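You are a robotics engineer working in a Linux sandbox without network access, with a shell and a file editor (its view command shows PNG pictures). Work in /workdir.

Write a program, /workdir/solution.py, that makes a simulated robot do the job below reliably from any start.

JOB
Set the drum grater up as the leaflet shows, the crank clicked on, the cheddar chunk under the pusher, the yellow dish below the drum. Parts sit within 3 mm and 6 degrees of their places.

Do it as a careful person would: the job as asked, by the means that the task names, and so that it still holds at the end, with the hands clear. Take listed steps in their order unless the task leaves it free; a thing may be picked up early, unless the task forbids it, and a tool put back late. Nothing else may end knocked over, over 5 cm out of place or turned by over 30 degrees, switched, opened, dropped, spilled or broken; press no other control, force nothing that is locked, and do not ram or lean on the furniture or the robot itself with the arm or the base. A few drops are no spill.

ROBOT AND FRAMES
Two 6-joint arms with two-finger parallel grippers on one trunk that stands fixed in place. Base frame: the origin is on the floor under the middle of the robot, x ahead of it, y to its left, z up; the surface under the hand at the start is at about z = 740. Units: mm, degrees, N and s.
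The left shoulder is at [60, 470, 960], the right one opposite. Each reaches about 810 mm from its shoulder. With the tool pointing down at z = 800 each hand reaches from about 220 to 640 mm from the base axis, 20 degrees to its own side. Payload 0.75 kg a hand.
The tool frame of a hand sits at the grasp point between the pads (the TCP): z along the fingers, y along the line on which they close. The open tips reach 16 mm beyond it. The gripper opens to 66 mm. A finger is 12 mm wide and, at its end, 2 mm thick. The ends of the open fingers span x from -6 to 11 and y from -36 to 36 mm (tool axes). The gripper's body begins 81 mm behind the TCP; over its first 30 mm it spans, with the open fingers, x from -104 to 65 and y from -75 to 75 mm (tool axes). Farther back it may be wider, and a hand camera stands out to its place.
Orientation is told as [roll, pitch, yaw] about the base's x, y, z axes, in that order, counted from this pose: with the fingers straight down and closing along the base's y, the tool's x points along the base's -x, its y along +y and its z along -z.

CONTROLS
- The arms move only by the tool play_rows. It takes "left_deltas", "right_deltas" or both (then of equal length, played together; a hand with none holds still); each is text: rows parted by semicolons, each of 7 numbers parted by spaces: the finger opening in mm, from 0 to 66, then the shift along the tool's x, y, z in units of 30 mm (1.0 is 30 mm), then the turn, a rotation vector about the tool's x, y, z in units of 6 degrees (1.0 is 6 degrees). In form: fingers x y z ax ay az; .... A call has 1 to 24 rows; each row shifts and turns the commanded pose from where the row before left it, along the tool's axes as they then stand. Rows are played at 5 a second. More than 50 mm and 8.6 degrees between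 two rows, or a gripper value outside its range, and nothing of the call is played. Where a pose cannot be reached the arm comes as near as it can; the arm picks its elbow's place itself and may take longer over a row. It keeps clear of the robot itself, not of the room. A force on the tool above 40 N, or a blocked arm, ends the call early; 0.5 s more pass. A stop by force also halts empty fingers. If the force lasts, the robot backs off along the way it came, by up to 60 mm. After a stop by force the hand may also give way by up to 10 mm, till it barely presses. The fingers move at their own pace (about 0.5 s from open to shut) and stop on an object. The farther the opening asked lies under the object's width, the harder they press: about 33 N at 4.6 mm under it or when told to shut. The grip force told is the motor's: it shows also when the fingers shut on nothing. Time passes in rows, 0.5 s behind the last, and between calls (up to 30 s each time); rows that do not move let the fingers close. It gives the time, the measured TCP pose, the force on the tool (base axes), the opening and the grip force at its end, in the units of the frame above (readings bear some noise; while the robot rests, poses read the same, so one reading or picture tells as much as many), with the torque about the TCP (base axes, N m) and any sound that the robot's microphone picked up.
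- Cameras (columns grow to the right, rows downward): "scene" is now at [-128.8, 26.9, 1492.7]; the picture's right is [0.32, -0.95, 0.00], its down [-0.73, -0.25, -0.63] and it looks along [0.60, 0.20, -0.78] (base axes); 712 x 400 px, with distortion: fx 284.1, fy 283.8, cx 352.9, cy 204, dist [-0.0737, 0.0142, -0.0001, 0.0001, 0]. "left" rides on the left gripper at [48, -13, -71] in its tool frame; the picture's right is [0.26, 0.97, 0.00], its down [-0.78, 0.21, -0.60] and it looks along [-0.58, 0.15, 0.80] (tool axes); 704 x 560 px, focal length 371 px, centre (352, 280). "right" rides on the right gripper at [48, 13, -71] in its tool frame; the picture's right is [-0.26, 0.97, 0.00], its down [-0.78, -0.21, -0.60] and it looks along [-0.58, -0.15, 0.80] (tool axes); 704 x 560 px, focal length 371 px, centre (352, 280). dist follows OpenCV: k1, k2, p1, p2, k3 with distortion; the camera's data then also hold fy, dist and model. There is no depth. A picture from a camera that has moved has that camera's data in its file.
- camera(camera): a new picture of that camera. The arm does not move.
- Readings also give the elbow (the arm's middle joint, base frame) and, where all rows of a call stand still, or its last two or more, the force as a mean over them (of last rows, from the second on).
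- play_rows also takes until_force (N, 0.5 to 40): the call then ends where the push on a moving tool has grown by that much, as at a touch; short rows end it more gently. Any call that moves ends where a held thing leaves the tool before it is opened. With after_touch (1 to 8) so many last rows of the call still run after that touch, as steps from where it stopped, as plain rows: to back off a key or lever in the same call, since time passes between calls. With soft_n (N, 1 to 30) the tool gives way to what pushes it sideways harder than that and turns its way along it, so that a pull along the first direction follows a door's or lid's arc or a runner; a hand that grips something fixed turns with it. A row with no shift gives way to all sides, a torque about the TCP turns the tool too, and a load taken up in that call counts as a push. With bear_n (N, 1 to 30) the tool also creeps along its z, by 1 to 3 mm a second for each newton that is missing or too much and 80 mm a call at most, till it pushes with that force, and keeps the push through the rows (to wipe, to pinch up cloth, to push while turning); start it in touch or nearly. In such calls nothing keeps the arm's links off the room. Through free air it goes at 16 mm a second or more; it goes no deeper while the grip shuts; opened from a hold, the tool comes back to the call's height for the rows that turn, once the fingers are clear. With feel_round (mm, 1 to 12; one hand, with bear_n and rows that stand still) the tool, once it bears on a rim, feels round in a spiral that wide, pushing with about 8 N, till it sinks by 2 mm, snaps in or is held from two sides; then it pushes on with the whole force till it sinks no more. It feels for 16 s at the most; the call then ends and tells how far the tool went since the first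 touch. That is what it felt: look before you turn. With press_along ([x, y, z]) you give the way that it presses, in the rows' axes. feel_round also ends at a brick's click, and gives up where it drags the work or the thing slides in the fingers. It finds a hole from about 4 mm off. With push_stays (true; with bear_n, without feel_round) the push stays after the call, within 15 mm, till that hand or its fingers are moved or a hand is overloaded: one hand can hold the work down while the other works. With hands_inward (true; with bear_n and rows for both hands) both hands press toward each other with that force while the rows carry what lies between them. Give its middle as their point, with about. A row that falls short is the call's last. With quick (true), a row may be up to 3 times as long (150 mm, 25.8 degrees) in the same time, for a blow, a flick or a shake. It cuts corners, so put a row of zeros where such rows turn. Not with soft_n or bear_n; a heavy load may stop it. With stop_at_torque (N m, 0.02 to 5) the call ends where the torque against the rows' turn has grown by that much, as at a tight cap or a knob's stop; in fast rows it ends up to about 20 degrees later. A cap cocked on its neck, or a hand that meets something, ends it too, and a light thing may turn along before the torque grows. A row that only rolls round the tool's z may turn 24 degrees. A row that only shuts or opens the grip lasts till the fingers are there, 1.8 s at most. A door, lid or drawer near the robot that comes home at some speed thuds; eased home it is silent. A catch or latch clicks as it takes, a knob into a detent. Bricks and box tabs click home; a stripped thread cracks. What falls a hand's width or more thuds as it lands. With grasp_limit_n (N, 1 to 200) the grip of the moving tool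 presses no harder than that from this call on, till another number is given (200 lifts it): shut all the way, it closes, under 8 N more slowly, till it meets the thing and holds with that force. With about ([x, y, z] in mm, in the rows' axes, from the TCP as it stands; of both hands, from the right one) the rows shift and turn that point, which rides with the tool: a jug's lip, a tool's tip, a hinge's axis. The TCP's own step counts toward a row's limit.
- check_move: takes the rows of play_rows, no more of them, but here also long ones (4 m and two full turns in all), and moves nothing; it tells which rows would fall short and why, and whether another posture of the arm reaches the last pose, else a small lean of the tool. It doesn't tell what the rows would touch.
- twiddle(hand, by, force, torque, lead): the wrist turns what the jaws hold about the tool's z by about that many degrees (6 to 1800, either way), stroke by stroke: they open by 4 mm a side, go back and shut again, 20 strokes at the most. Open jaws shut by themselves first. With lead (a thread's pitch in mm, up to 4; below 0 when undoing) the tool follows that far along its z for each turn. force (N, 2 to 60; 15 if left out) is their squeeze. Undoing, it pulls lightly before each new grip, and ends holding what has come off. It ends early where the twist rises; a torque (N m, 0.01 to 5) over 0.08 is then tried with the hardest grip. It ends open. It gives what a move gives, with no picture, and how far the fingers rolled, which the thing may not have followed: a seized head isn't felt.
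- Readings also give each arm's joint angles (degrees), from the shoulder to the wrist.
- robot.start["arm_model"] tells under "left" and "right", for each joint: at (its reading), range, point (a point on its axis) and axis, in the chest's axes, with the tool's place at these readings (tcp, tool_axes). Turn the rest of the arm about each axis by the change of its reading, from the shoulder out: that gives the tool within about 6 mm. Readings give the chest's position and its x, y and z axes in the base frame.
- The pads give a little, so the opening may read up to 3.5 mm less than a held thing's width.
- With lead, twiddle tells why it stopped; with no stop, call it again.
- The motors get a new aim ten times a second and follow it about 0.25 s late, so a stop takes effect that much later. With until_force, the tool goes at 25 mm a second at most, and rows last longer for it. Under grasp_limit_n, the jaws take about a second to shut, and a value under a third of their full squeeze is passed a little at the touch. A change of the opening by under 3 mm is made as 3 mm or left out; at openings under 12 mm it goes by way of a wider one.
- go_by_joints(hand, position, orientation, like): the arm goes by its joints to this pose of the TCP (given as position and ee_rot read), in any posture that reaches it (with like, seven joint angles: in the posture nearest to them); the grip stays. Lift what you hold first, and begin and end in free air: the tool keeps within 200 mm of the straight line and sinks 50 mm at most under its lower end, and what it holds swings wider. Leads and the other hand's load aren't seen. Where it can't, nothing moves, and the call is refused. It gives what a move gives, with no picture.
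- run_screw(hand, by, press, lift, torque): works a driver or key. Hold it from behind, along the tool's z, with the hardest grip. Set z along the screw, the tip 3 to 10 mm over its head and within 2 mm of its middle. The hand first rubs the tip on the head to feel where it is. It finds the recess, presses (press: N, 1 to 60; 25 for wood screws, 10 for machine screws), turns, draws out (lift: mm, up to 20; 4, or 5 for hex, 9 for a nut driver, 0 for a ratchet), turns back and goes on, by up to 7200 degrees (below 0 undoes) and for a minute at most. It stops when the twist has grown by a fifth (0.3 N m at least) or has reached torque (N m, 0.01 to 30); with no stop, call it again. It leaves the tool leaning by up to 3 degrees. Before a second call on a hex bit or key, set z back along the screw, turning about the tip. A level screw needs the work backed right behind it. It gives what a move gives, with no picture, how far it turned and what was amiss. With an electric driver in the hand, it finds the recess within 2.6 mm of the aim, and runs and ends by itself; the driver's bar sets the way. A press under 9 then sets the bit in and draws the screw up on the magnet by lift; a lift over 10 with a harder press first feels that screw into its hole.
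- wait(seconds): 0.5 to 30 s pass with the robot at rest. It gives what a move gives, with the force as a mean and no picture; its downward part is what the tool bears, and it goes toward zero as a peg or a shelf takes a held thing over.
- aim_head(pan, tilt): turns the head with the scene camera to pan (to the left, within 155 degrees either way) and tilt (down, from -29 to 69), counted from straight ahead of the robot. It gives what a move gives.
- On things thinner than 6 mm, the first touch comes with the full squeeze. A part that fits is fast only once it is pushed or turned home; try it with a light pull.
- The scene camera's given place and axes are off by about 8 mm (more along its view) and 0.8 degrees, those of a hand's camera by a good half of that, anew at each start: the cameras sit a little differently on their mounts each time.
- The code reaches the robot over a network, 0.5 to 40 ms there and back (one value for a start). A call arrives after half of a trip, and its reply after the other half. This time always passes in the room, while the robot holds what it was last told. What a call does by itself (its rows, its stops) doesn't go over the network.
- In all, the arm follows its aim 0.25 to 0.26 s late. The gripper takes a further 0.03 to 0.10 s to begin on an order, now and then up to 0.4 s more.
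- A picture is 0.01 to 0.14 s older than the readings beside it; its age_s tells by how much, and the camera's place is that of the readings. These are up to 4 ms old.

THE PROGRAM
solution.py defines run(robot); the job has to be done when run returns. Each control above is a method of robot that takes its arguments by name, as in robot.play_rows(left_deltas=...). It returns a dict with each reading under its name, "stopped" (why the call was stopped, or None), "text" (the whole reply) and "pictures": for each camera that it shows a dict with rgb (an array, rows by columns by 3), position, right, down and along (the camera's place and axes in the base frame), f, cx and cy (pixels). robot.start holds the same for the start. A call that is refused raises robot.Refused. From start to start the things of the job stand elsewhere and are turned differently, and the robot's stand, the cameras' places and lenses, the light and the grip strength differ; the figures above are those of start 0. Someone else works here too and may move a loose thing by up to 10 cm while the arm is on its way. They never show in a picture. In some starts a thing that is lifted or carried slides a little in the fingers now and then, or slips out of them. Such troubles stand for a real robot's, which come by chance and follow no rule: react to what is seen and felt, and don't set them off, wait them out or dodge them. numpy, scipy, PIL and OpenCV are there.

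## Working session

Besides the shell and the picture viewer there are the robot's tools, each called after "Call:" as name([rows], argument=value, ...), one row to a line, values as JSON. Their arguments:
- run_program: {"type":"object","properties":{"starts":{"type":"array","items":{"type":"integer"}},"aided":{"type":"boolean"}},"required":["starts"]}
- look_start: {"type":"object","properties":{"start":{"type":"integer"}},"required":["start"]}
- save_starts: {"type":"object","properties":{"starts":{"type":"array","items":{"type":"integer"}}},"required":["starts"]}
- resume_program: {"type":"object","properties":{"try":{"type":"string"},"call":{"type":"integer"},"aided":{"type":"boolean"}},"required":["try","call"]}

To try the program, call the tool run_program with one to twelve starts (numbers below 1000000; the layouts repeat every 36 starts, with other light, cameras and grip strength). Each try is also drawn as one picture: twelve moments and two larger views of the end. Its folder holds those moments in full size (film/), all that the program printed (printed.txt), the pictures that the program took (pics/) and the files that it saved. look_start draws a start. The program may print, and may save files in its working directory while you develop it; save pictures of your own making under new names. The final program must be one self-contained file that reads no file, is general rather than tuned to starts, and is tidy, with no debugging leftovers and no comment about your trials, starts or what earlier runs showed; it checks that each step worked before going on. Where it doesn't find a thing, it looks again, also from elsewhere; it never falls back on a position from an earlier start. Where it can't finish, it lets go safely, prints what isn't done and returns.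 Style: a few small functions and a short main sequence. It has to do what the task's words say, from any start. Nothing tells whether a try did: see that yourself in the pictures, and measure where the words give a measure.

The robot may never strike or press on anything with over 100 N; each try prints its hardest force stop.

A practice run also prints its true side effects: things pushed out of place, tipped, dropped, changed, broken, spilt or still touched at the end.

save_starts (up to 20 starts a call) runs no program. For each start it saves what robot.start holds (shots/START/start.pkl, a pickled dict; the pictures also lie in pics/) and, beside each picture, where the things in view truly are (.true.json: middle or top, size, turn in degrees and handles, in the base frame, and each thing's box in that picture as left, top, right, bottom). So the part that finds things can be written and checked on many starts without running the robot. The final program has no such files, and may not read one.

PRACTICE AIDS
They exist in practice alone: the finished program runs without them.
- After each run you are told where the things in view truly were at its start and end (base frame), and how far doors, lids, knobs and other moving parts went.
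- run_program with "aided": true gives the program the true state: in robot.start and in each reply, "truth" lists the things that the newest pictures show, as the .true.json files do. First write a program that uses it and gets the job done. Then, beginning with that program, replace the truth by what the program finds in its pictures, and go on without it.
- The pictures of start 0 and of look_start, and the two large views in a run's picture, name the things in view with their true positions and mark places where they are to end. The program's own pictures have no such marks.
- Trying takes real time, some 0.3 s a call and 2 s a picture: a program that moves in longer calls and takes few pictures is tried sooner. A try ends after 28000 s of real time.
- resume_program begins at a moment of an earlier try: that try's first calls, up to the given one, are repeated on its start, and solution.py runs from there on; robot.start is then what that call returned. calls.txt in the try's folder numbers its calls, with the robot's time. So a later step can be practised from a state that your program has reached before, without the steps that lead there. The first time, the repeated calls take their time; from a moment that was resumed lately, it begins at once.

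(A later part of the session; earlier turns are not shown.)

```bash
cd /workdir && cat src/k_skills.py src/l_site.py
```

```text
# --------------------------------------------------------------------------------------------------------------- skills

GRIP = {"cheddar": 4}
SEEN = 0.45


def look(rig, camera, *first):
    """Takes a picture and fits all parts to it; gives the quality of each fit."""
    picture = rig.picture(camera)
    return {name: rig.world.track(name, picture) for name in dict.fromkeys([*first, *rig.world.parts])}


def watch(rig, side, points, *names, unlike=(), sweep=()):
    """Looks at some points with a free hand, from other sides too, till it has made out the named parts."""
    unlike, missing = list(unlike), set(names)
    rig.arms[side].opening = OPEN
    for _ in range(3):
        rig.travel(side, viewpoint(rig.world, side, points, 150, unlike, sweep))
        fits = look(rig, side, *names)
        missing -= {name for name in names if (fits[name] or 0) >= SEEN}
        if not missing:
            return
        for name in missing.intersection(rig.world.undone):
            rig.world.doubt(name, 6)
        unlike.append(rig.world.sight(side, points))
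    raise Trouble(f"cannot make out the {' and the '.join(missing)}")


def inspect(rig, name, points, unlike):
    """Looks closely at the points that tell a part's look-alike poses apart, till one of these leads clearly."""
    world, pictures, unlike = rig.world, [], list(unlike)
    body = name if name in world.loose else "housing"
    side = "left" if 4 * points[:, 1].mean() > 3 * world.points(body, 100)[:, 1].mean() else "right"
    park(rig, other(side))
    for _ in range(3):
        watch(rig, side, points, body, unlike=unlike)
        pictures.append(rig.newest)
        if world.read_turn(name, pictures) > 15:
            break
        unlike.append(world.sight(side, points))
    for picture in world.replay(pictures):
        world.track(name, picture)


def pinch(rig, name, side, grasp, force=None):
    """Comes at a part and shuts the fingers on it."""
    world = rig.world
    rig.arms[side].opening, rig.last_pinch = grasp.opening, [(name, grasp.pose)]
    rig.travel(side, world.joints_for(side, world.pose(name) @ grasp.pose @ shift(z=-STANDOFF)))
    if name in world.loose:
        world.set_down(name, within=4)
    for distance in (22, 8):
        quality = look(rig, side, name)[name]
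        if quality is not None and quality < SEEN - 0.05:
            raise Trouble(f"the {name} is not where it was")
        rig.grasps[side] = grasp
        rig.slide(side, world.pose(name) @ grasp.pose @ shift(z=-distance))
    rig.settle(side, world.pose(name) @ grasp.pose, 1.5, 3)
    rig.grip(side, 0, grasp_limit_n=force or GRIP.get(name, 200))
    if not -6 < world.gaps[side] - grasp.width < 3 + 0.5 * abs(grasp.skew):
        raise Trouble(f"the fingers missed the {name}")


def withdraw(rig, side):
    rig.grip(side, rig.grasps.pop(side).opening)
    rig.slide(side, rig.world.pose(side) @ shift(z=-STANDOFF))


def check_hold(rig, side):
    """Finds out how a part now sits in the fingers; gives whether that is still much as before."""
    world, name = rig.world, rig.world.held_by(side)
    if world.gaps[side] < rig.grasps[side].width / 3:
        world.forget(name)
        raise Trouble(f"the {name} slipped out")
    before, picture = world.pose(side, name) @ PADS, rig.picture(side)
    best, least = None, SEEN
    for slide in (1, 4, 8, 8):
        trial = deepcopy(world)
        trial.doubt(name, slide)
        quality = trial.track(name, picture)
        if quality is None and slide == 1:
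            return True
        if (quality or 0) > least:
            best, least = trial, quality + 0.08
        if least > 0.9:
            break
    if best is None:
        raise Trouble(f"cannot see how the {name} sits in the fingers")
    world.adopt(best)
    return max(apart(world.pose(side, name) @ PADS, before)) < 5


def pick(rig, name, side, grasp):
    """Takes a part up; gives whether it sits in the fingers as planned."""
    world, lift = rig.world, rig.world.way_out(name)
    park(rig, other(side))
    rig.clicked = False
    pinch(rig, name, side, grasp)
    world.take(name, side, grasp)
    rig.slide(side, shift(*lift) @ world.pose(side))
    return check_hold(rig, side) and not grasp.skew


def carry(rig, side, pose):
    """Brings the held part to a pose; gives whether it has stayed put in the fingers."""
    if other(side) not in rig.grasps:
        park(rig, other(side))
    rig.travel(side, rig.world.joints_for(side, rig.world.tool_for(side, pose)))
    return check_hold(rig, side)


def put_down(rig, side, pose):
    world, name = rig.world, rig.world.held_by(side)
    if not carry(rig, side, shift(*UP) @ pose):
        raise Trouble(f"the {name} slid in the fingers")
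    rig.slide(side, world.tool_for(side, shift(z=7) @ pose))
    rig.slide(side, world.tool_for(side, shift(z=-1) @ pose), 3, free=False)
    world.set_down(name)
    withdraw(rig, side)
    look(rig, side, name)


def set_aside(rig, name, ghosts):
    """Puts a part, held or not, where it is out of the way and easy to take."""
    move = plan_aside(rig.world, name, ghosts, rig.held(name))
    if not rig.held(name) and not pick(rig, name, move.side, move.grasp):
        move = plan_aside(rig.world, name, ghosts, rig.held(name))
    put_down(rig, move.side, move.pose)


def fetch(rig, name, sides=SIDES):
    """Brings a part before its seat with one of these hands, taking it anew on the table as often as needed."""
    world, seat = rig.world, SEATS[name]
    poses = seat_poses(name, seat)
    for _ in range(8):
        host, held = world.pose(seat.host), rig.held(name)
        off = apart((host @ poses)[:, None], stack_on(world.pose("base"))[name] @ SYMMETRIES[name])[1].min(1)
        costs = np.minimum(off / 5, 2) + np.array([[0 if side in sides else np.inf] for side in SIDES])
        move = plan_transfer(world, name, host @ poses, host[:3, :3] @ seat.entry, costs, held)
        if not held and not pick(rig, name, move.side, move.grasp):
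            continue
        if move.index >= len(poses):
            put_down(rig, move.side, move.pose)
        elif carry(rig, move.side, world.pose(seat.host) @ shift(*seat.entry) @ poses[move.index]):
            return Fitting(rig, name, move.side, replace(seat, pose=poses[move.index]))
    raise Trouble(f"cannot get a good hold of the {name}")


@dataclass
class Fitting:
    """A part in a hand, on its way into its seat; as its backing, the other hand may hold the host against it."""
    rig: Rig
    name: str
    side: str
    seat: Seat
    backing: "Fitting" = None

    def detour(self, gap):
        """The cheddar leans on the round drum, so the chute first goes over its top and then takes that along to the middle."""
        world = self.rig.world
        if self.name != "chute" or not world.sits("cheddar"):
            return 0
        top = (world.pose("cheddar", "housing") @ shift(z=42))[:3, 3]
        return np.multiply.outer(np.interp(gap, [13.5, 17], [0, 1]), top * [1, 1, 0])

    def tool(self, gap, aside=0):
        """Where the tool is when the part is that far out of its seat."""
        world, seat = self.rig.world, self.seat
        offsets = np.multiply.outer(gap, seat.out) + aside + self.detour(gap)
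        return world.tool_for(self.side, world.pose(seat.host) @ shift(*offsets.T) @ seat.pose)

    def gap(self):
        return (self.rig.world.pose(self.name, self.seat.host) - self.seat.pose)[:3, 3] @ self.seat.out

    def mouth(self):
        """Points on the part and on its host where the two are nearest."""
        ours, theirs = (self.rig.world.points(name, 1500) for name in (self.name, self.seat.host))
        distances = cdist(ours, theirs)
        return np.r_[ours[np.argsort(distances.min(1))[:60]], theirs[np.argsort(distances.min(0))[:60]]]

    def line_up(self):
        """Holds the part just short of its seat and looks at both with both hands."""
        rig, names = self.rig, (self.seat.host, self.name)
        rig.slide(self.side, self.tool(self.seat.depth + 9))
        points, home = self.mouth(), self.tool(0)
        watch(rig, other(self.side), points, *names, unlike=[rig.world.sight(self.side, points)],
              sweep=[home, home @ shift(z=-STANDOFF)])
        look(rig, self.side, *names)

    def row(self, q, push, aside=0, relax=False):
        """The row to a posture in which the hand pushes the part's leading end toward its seat, and aside."""
        world, seat = self.rig.world, self.seat
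        force = world.pose(seat.host)[:3, :3] @ (aside - np.multiply(push, seat.out))
        tip = world.pose(self.name, self.side) @ shift(z=110 * (self.name == "drum"))
        return self.rig.arms[self.side].row(q, relax, torques(q, force, tip[:3, 3]))

    def brace(self, pushes):
        return [self.row(self.rig.arms[self.side].goal, push, relax=True) for push in pushes]

    def stroke(self, end, force):
        """Moves the part in to this gap; with a force, it also presses on and feels round in a spiral."""
        spread = np.r_[np.zeros(4), np.linspace(0.2, 1, 16 if force else 0), np.zeros(3)]
        rows = np.arange(len(spread))
        phase, pushes = RANDOM.uniform(0, 7) + 1.1 * rows, force * np.interp(rows, [2, 6, 21, 22], [0, 1, 1, 0.4])
        spiral = np.c_[np.cos(phase), np.sin(phase), 0 * phase] @ self.seat.pose[:3, :3].T * spread[:, None]
        path = self.rig.world.joints_for(self.side, self.tool(np.interp(rows, [-1, 3], [self.gap(), end]), 2.5 * spiral))
        lines = {self.side: list(map(self.row, path, pushes, 0.25 * force * spiral, rows == rows[-1]))}
        if self.backing:
            lines[self.backing.side] = self.backing.brace(pushes * (rows < rows[-1]))
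        self.rig.play(lines)

    def work_in(self):
        """Goes in stroke by stroke till the part is home or stuck; gives the gap that is left."""
        rig, depth, stalls = self.rig, self.seat.depth, 0
        rig.slide(self.side, self.tool(depth + 2.5), 2.5)
        rig.settle(self.side, self.tool(depth + 2.5), 1, 3)
        while (before := self.gap()) > (2 if stalls else 1) and stalls < 3 and not rig.clicked:
            self.stroke(max(before - 5, -1), (0, 2.5, 5)[stalls])
            gained = before - self.gap()
            stalls = 0 if gained > 3 else stalls + (gained < 1.2 or not stalls)
        check_hold(rig, self.side)
        return self.gap()

    def draw_out(self):
        self.rig.slide(self.side, self.tool(self.seat.depth + 9), 3, free=False)
        self.rig.world.shake()

    def insert(self, within=2.5):
        """Works the part in; where it catches, draws it out and takes a new look."""
        rig, helper, twist = self.rig, other(self.side), 8
        for attempt in range(8):
            if attempt % 2 or (attempt and self.backing):
                for camera in (helper, self.side):
                    look(rig, camera, self.seat.host, self.name)
            elif attempt:
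                self.line_up()
            if (gap := self.work_in()) < within or rig.clicked:
                return
            self.draw_out()
            if self.name == "crank" and gap < self.seat.depth - 2 and attempt:  # on the square shaft, but askew
                self.seat, twist = replace(self.seat, pose=self.seat.pose @ turn(z=twist)), -twist - np.copysign(8, twist)
        raise Trouble(f"the {self.name} does not go in")

    def let_go(self):
        self.rig.world.shake()
        self.rig.world.seat(self.name, self.seat if len(self.seat.spins) > 1 else SEATS[self.name])
        withdraw(self.rig, self.side)


def check_seat(rig, name, side):
    """Sees, with the other hand and with the one that has let it go, that a part sits in its seat."""
    world, host = rig.world, SEATS[name].host
    world.loosen(name, [0, 0, 4, 0, 0, 0])
    fits = [look(rig, camera, host, name)[name] or 0 for camera in (other(side), side)]
    if min(fits) < SEEN or not world.sits(name):
        world.doubt(name)
        watch(rig, side, world.points(name, 100), host, name, unlike=[world.pose(name)[:3, 2]] * 3)
    if not world.sits(name):
        raise Trouble(f"the {name} does not sit right")
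    world.hold_to(name, host, world.nearest_seat(name).pose, 2 * np.array(SEATS[name].play))


# ----------------------------------------------------------------------------------------------------------------- site

FOOTPRINT = SHAPES["base"].corners[SHAPES["base"].corners[:, 2] == 0]
FEET = grid([-70, 70], [-30, 30], 0)


def shaft_side(base):
    """The hand on whose side the drum's shaft will stand out."""
    return "left" if base[1, 0] > 0 else "right"


def ghosts_before(name, base):
    """The parts that the grater consists of when it is this part's turn."""
    stack = list(stack_on(base).items())
    return stack[:[part for part, _ in stack].index(name)]


def site_cost(world, base):
    """How hard the hardest of the steps that are left would be with the base at this pose."""
    stack, worst, shaft = stack_on(base), 0, list(SIDES).index(shaft_side(base))
    for name in world.undone:
        grasps, entry = grasps_of(name), stack[SEATS[name].host][:3, :3] @ SEATS[name].entry
        obstacles = Obstacles(world, world.parts, ghosts=ghosts_before(name, base))
        costs = grasp_costs(world, obstacles, grasps[grasps.seats], stack[name][None], entry).min((1, 2))
        worst = max(worst, {"crank": costs[shaft], "drum": costs[1 - shaft]}.get(name, costs.min()))
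    return worst


def choose_way(world):
    """Poses that lead the base by a short way to a site where both hands can work well; just its own if that will do."""
    now = world.pose("base")
    if site_cost(world, now) < 2.5:
        return now[None]
    yaw, shares = np.degrees(np.arctan2(now[1, 0], now[0, 0])), np.linspace(0, 1, 9)
    fixtures, ways = cKDTree(world.fixtures), []
    parts = {name: cKDTree(world.points(name, 200)[:, :2]) for name in world.loose}
    edge = MIDDLE[0] - world.margins[top_cells(MIDDLE)]
    for x, y, heading in grid(np.arange(edge + 175, 541, 25), [-40, -10, 20, 50], [-105, -90, -75, 75, 90, 105]):
        step = (shift(x, y) @ turn(z=heading) @ shift(-40) - now)[:2, 3]
        swing = (heading - yaw + 180) % 360 - 180
        for power in (1, 2.5):
            way = shift(*np.outer(step, 1 - (1 - shares) ** power)) @ now @ turn(z=swing * shares ** power)
            feet = placed(way, FOOTPRINT)
            room = np.minimum(fixtures.query(feet)[0], world.margins[top_cells(feet)]).min(1)
            if room.min() >= min(20, room[0] - 1):
                met = sum(tree.query(feet[..., :2])[0].min() < 25 for tree in parts.values())
                ways.append((norm(step) / 100 + abs(swing) / 60 + met + abs(abs(heading) - 90) / 40, way))
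    tried = []
    for _, way in sorted(ways, key=lambda entry: entry[0])[:24]:
        tried.append((site_cost(world, way[-1]), way))
        if tried[-1][0] < 1.8:
            break
    return min(tried, key=lambda entry: entry[0], default=(0, now[None]))[1]


def in_the_way(world, name, way):
    """Whether a part lies where the base passes or the grater grows, or will be hard to reach behind that."""
    ghosts = ghosts_before(name, way[-1])
    swept = np.concatenate([placed(pose, SHAPES[part].surface[0][:1500]) for part, pose in ghosts[1:] + [("base", at) for at in way]])
    if len(way) > 1 and cKDTree(swept).query(world.points(name, 300))[0].min() < 20:
        return True
    now, later = (first_grasps(world, name, obstacles, None)[1].min()
                  for obstacles in (Obstacles(world, [name]), Obstacles(world, world.parts, ghosts=ghosts)))
    return later > now + 1.5


def haul(rig, side, way):
    """Pulls the held base along the way, step by step and as hard as it turns out to need."""
    world, arm, effort, load = rig.world, rig.arms[side], 8, np.zeros(6)
    way, hold = np.concatenate([between(a, b, np.linspace(0, 1, 8)) for a, b in zip(way, way[1:])]), world.pose(side, "base")
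    for _ in range(60):
        feet = placed(world.pose("base"), FEET)
        pulls = (placed(way, FEET) - feet) * [1, 1, 0]
        lags = norm(pulls, axis=2).mean(1)
        if lags[-1] < 7 or effort > 28:
            break
        ahead = np.flatnonzero(lags < lags.min() + 12)[-1]
        q, points = world.joints_for(side, way[ahead] @ hold), placed(world.pose("room", side), feet)
        need = effort * np.mean([torques(q, pull, point) for pull, point in zip(unit(pulls[ahead]), points)], 0)
        ramp = zip(np.linspace(arm.goal, q, 5)[1:], np.linspace(load, need, 5)[1:])
        rig.play({side: [arm.row(posture, load=share) for posture, share in ramp]})
        gained = ((placed(world.pose("base"), FEET) - feet) * unit(pulls[ahead])).sum(1).mean()
        effort, load = effort + np.clip(0.3 * (lags[ahead] - gained) - 1, -4, 2.5), need
    ramp = zip(np.linspace(arm.goal, world.joints[side], 5), np.linspace(load, 0, 5))
    rig.play({side: [arm.row(posture, True, share) for posture, share in ramp]})


def drag(rig, way):
    """Pinches the base, low down, by its socket or its ring and takes it as far along the way as one hold allows."""
    world, stops = rig.world, np.arange(1, len(way))
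    grasps, costs = first_grasps(world, "base", Obstacles(world, ["base"]), None)
    ways = way[np.minimum(np.arange(len(way)), stops[:, None])]
    move = plan_guide(world, "base", grasps[np.isfinite(costs).any(0)], ways, -1.5 * stops)
    park(rig, other(move.side))
    grasp = replace(move.grasp, pose=shift(z=-3.5) @ move.grasp.pose)
    pinch(rig, "base", move.side, grasp)
    world.take("base", move.side, grasp)
    haul(rig, move.side, way[:stops[move.index] + 1])
    release_base(rig, move.side)
    watch(rig, move.side, world.points("base", 100), "base")


def release_base(rig, side):
    rig.follow(side, [rig.world.joints[side]])
    rig.world.attach("base", "room")
    rig.world.loosen("base", [8, 8, 4, 4, 4, 15])
    rig.world.stand("base")
    withdraw(rig, side)


def make_room(rig, ghosts, names):
    """Sets aside the first of these parts that a hand can take; gives its name."""
    for name in names:
        try:
            set_aside(rig, name, ghosts)
            return name
        except Stuck as stuck:
            if rig.grasps:
                raise Trouble(stuck) from stuck
    raise Stuck("cannot make room")


def neighbours(world, places, but=()):
    """The loose parts near some places, the nearest first."""
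    distances = {name: cdist(world.points(name, 50), places).min() for name in world.loose if name not in but}
    return [name for name in sorted(distances, key=distances.get) if distances[name] < 170]


def prepare(rig):
    """Brings the base to a good site, and the parts that would be in the way or out of reach to better places."""
    world, way, moved = rig.world, choose_way(rig.world), []
    for _ in range(20):
        ghosts = [*stack_on(way[-1]).items(), *(("base", pose) for pose in way)]
        blockers = [name for name in world.loose if name not in moved and in_the_way(world, name, way)]
        if not blockers and len(way) == 1:
            return
        try:
            if blockers:
                moved.append(make_room(rig, ghosts, blockers))
            else:
                drag(rig, way)
                way, moved = choose_way(world), []
        except Stuck:
            places = [world.points(name, 50).mean(0) for name in blockers or ["base"]]
            moved.append(make_room(rig, ghosts, neighbours(world, places, moved + blockers)))
    raise Trouble("cannot bring the base to a good site")
```

```bash
cd /workdir && cat src/m_steps.py src/z_main.py
```

```text
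# ---------------------------------------------------------------------------------------------------------------- steps

HANGING = SEATS["drum"].pose @ SEATS["crank"].pose


def fit(rig, name):
    fitting = fetch(rig, name)
    fitting.line_up()
    fitting.insert(within=4.5 if name == "dish" else 2.5)
    fitting.let_go()
    check_seat(rig, name, fitting.side)


def fit_housing(rig, name):
    """Makes sure which end of the housing is the open one, and sets it on the column."""
    housing = rig.world.pose(name)
    ends = placed(housing, grid([-41, 41], np.arange(-18, 19, 6), np.arange(37, 74, 6)))
    inspect(rig, name, ends, housing[:3, 1:3].T)
    fit(rig, name)


def read_shaft(rig):
    drum = rig.world.pose("drum")
    inspect(rig, "drum", placed(drum, grid([-5, 0, 5], [-5, 0, 5], [111])), drum[:3, :2].T)


def fit_drum(rig, name):
    """Sees how the square shaft stands, so that the crank can hang down, and slides the drum in."""
    read_shaft(rig)
    fit(rig, name)


def hold_drum(rig, busy):
    """Pinches the drum's rim with the hand that is not busy."""
    world, grasps = rig.world, grasps_of("drum")
    move = plan_guide(world, "drum", grasps[grasps.seats], world.pose("drum")[None, None], np.zeros(1), busy)
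    seat = world.nearest_seat("drum")
    pinch(rig, "drum", move.side, move.grasp)
    world.take("drum", move.side, move.grasp)
    world.shake()
    world.hold_to("drum", "housing", seat.pose, [0.5, 0.5, 2, 0.5, 0.5, 5])
    look(rig, move.side, "drum")
    return Fitting(rig, "drum", move.side, seat)


def press_together(rig, *fittings):
    """Presses the crank and the drum toward each other in ever firmer pushes, till the crank clicks."""
    for force in range(18, 46, 5):
        if rig.clicked:
            return
        ramp = np.linspace(0, force, 7)
        with suppress(Trouble):
            rig.play({fitting.side: fitting.brace(np.r_[ramp[1:], force, ramp[::-1], 0]) for fitting in fittings})
    if not rig.clicked:
        raise Trouble("the crank did not click")


def crank_angle(world):
    """How far the crank is from hanging straight down."""
    turned = inv(HANGING) @ world.pose("crank", "housing")
    return np.degrees(np.arctan2(turned[1, 0], turned[0, 0]))


def turn_drum(rig, angle):
    world, grasps = rig.world, grasps_of("drum")
    turns = turn(z=np.linspace(0, angle, 6))
    move = plan_guide(world, "drum", grasps[grasps.seats], (world.pose("drum") @ turns)[None], np.zeros(1))
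    park(rig, other(move.side))
    pinch(rig, "drum", move.side, move.grasp, 12)
    drum = world.pose("drum")
    tools = drum @ turns @ inv(drum) @ world.pose(move.side)
    rig.follow(move.side, world.joints_for(move.side, tools))
    world.move("drum", turn(z=log6(inv(drum) @ world.pose(move.side) @ inv(tools[0]) @ drum)[5]))
    world.shake()
    withdraw(rig, move.side)


def hang_crank(rig):
    """The crank swings down by its weight; where it has stopped short, a hand turns the drum the rest of the way."""
    for _ in range(4):
        hanging = rig.world.pose("housing") @ HANGING
        inspect(rig, "crank", placed(hanging, grid([0, 35, 70], [-15, 15], [10, 30])), hanging[:3, :2].T)
        if abs(crank_angle(rig.world)) < 3:
            return
        turn_drum(rig, -np.clip(crank_angle(rig.world), -25, 25))


def click_crank(rig, name):
    """Sets the crank on the drum's shaft and presses it home against the other hand."""
    read_shaft(rig)
    crank = fetch(rig, name, [shaft_side(rig.world.pose("base"))])
    crank.line_up()
    crank.backing = hold_drum(rig, crank.side)
    look(rig, crank.side, "housing", "drum", name)
    crank.insert(within=6)
    press_together(rig, crank, crank.backing)
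    crank.let_go()
    crank.backing.let_go()
    hang_crank(rig)


def fit_chute(rig, name):
    """Sees how the cheddar leans, and sets the chute over it."""
    world = rig.world
    world.loosen("cheddar", SEATS["cheddar"].play)
    watch(rig, shaft_side(world.pose("base")), world.points("cheddar", 100), "housing", unlike=world.pose("housing")[:3, 1:3].T)
    fit(rig, name)


STEPS = {"housing": fit_housing, "drum": fit_drum, "crank": click_crank, "chute": fit_chute}


def empty_hand(rig, side):
    """Lets go of what a hand holds: in its seat if it is home, else on the table."""
    world, name = rig.world, rig.world.held_by(side)
    if name is None:
        return withdraw(rig, side)
    if name == "base":
        return release_base(rig, side)
    with suppress(Trouble):
        check_hold(rig, side)
    if world.held_by(side) is None:
        return withdraw(rig, side)
    fitting = Fitting(rig, name, side, world.nearest_seat(name))
    if apart(fitting.tool(fitting.gap()), world.pose(side))[0] < 10:
        if rig.clicked or (name != "crank" and fitting.gap() < 2.5):
            return fitting.let_go()
        if fitting.gap() < fitting.seat.depth + 9:
            fitting.draw_out()
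    set_aside(rig, name, stack_on(world.pose("base")).items())


def empty_hands(rig):
    for side in sorted(rig.grasps, key=lambda side: rig.world.held_by(side) != "drum"):
        empty_hand(rig, side)
        park(rig, side)


def clear_for(rig, name, moved):
    """Sets aside a part that may keep the hands from taking the named one or bringing it to its seat; gives its name."""
    world, stack = rig.world, stack_on(rig.world.pose("base"))
    free = first_grasps(world, name, Obstacles(world, [name]), None)[1].min() < np.inf
    places = [MIDDLE, stack[name][:3, 3]] if free else [world.points(name, 50).mean(0)]
    return make_room(rig, stack.items(), neighbours(world, places, [name, *moved]) + [name] * (name in world.loose))


def finished(world):
    return not world.undone and abs(crank_angle(world)) < 4.5


def assemble(rig):
    """Takes the leaflet's steps that are left, in their order."""
    world, moved = rig.world, []
    if not world.undone:
        return hang_crank(rig)
    for _ in range(24):
        if not world.undone:
            return
        name = world.undone[0]
        try:
            STEPS.get(name, fit)(rig, name)
            moved = []
        except Stuck:
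            if rig.grasps:
                empty_hands(rig)
            elif not world.sits(name):
                moved.append(clear_for(rig, name, moved))
    raise Trouble("the steps do not come to an end")


# ----------------------------------------------------------------------------------------------------------------- main

MISHAPS = (Trouble, ValueError, LookupError)


def give_up(rig):
    """Lets go of whatever the hands hold, takes them clear and tells what is not done."""
    for side in SIDES:
        with suppress(*MISHAPS):
            if side in rig.grasps:
                empty_hand(rig, side)
            park(rig, side)
    print("Not done:", ", ".join(rig.world.undone) or "the crank does not hang straight down")


def set_up_grater(rig):
    """Looks the table over and does what is left to do, till a look shows the job done; gives whether it did."""
    for _ in range(24):
        try:
            empty_hands(rig)
            survey(rig)
            if finished(rig.world):
                return True
            if not rig.world.sits("column"):
                prepare(rig)
            assemble(rig)
        except MISHAPS as mishap:
            print(f"Looking again: {mishap}.")
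            rig.world.failed_grasps += rig.last_pinch
            rig.last_pinch = []
    return False


def run(robot):
    rig = Rig(robot)
    for side in SIDES:
        rig.world.calibrate_mount(side, rig.picture(side, robot.start["pictures"][side]))
    if not set_up_grater(rig):
        give_up(rig)
```

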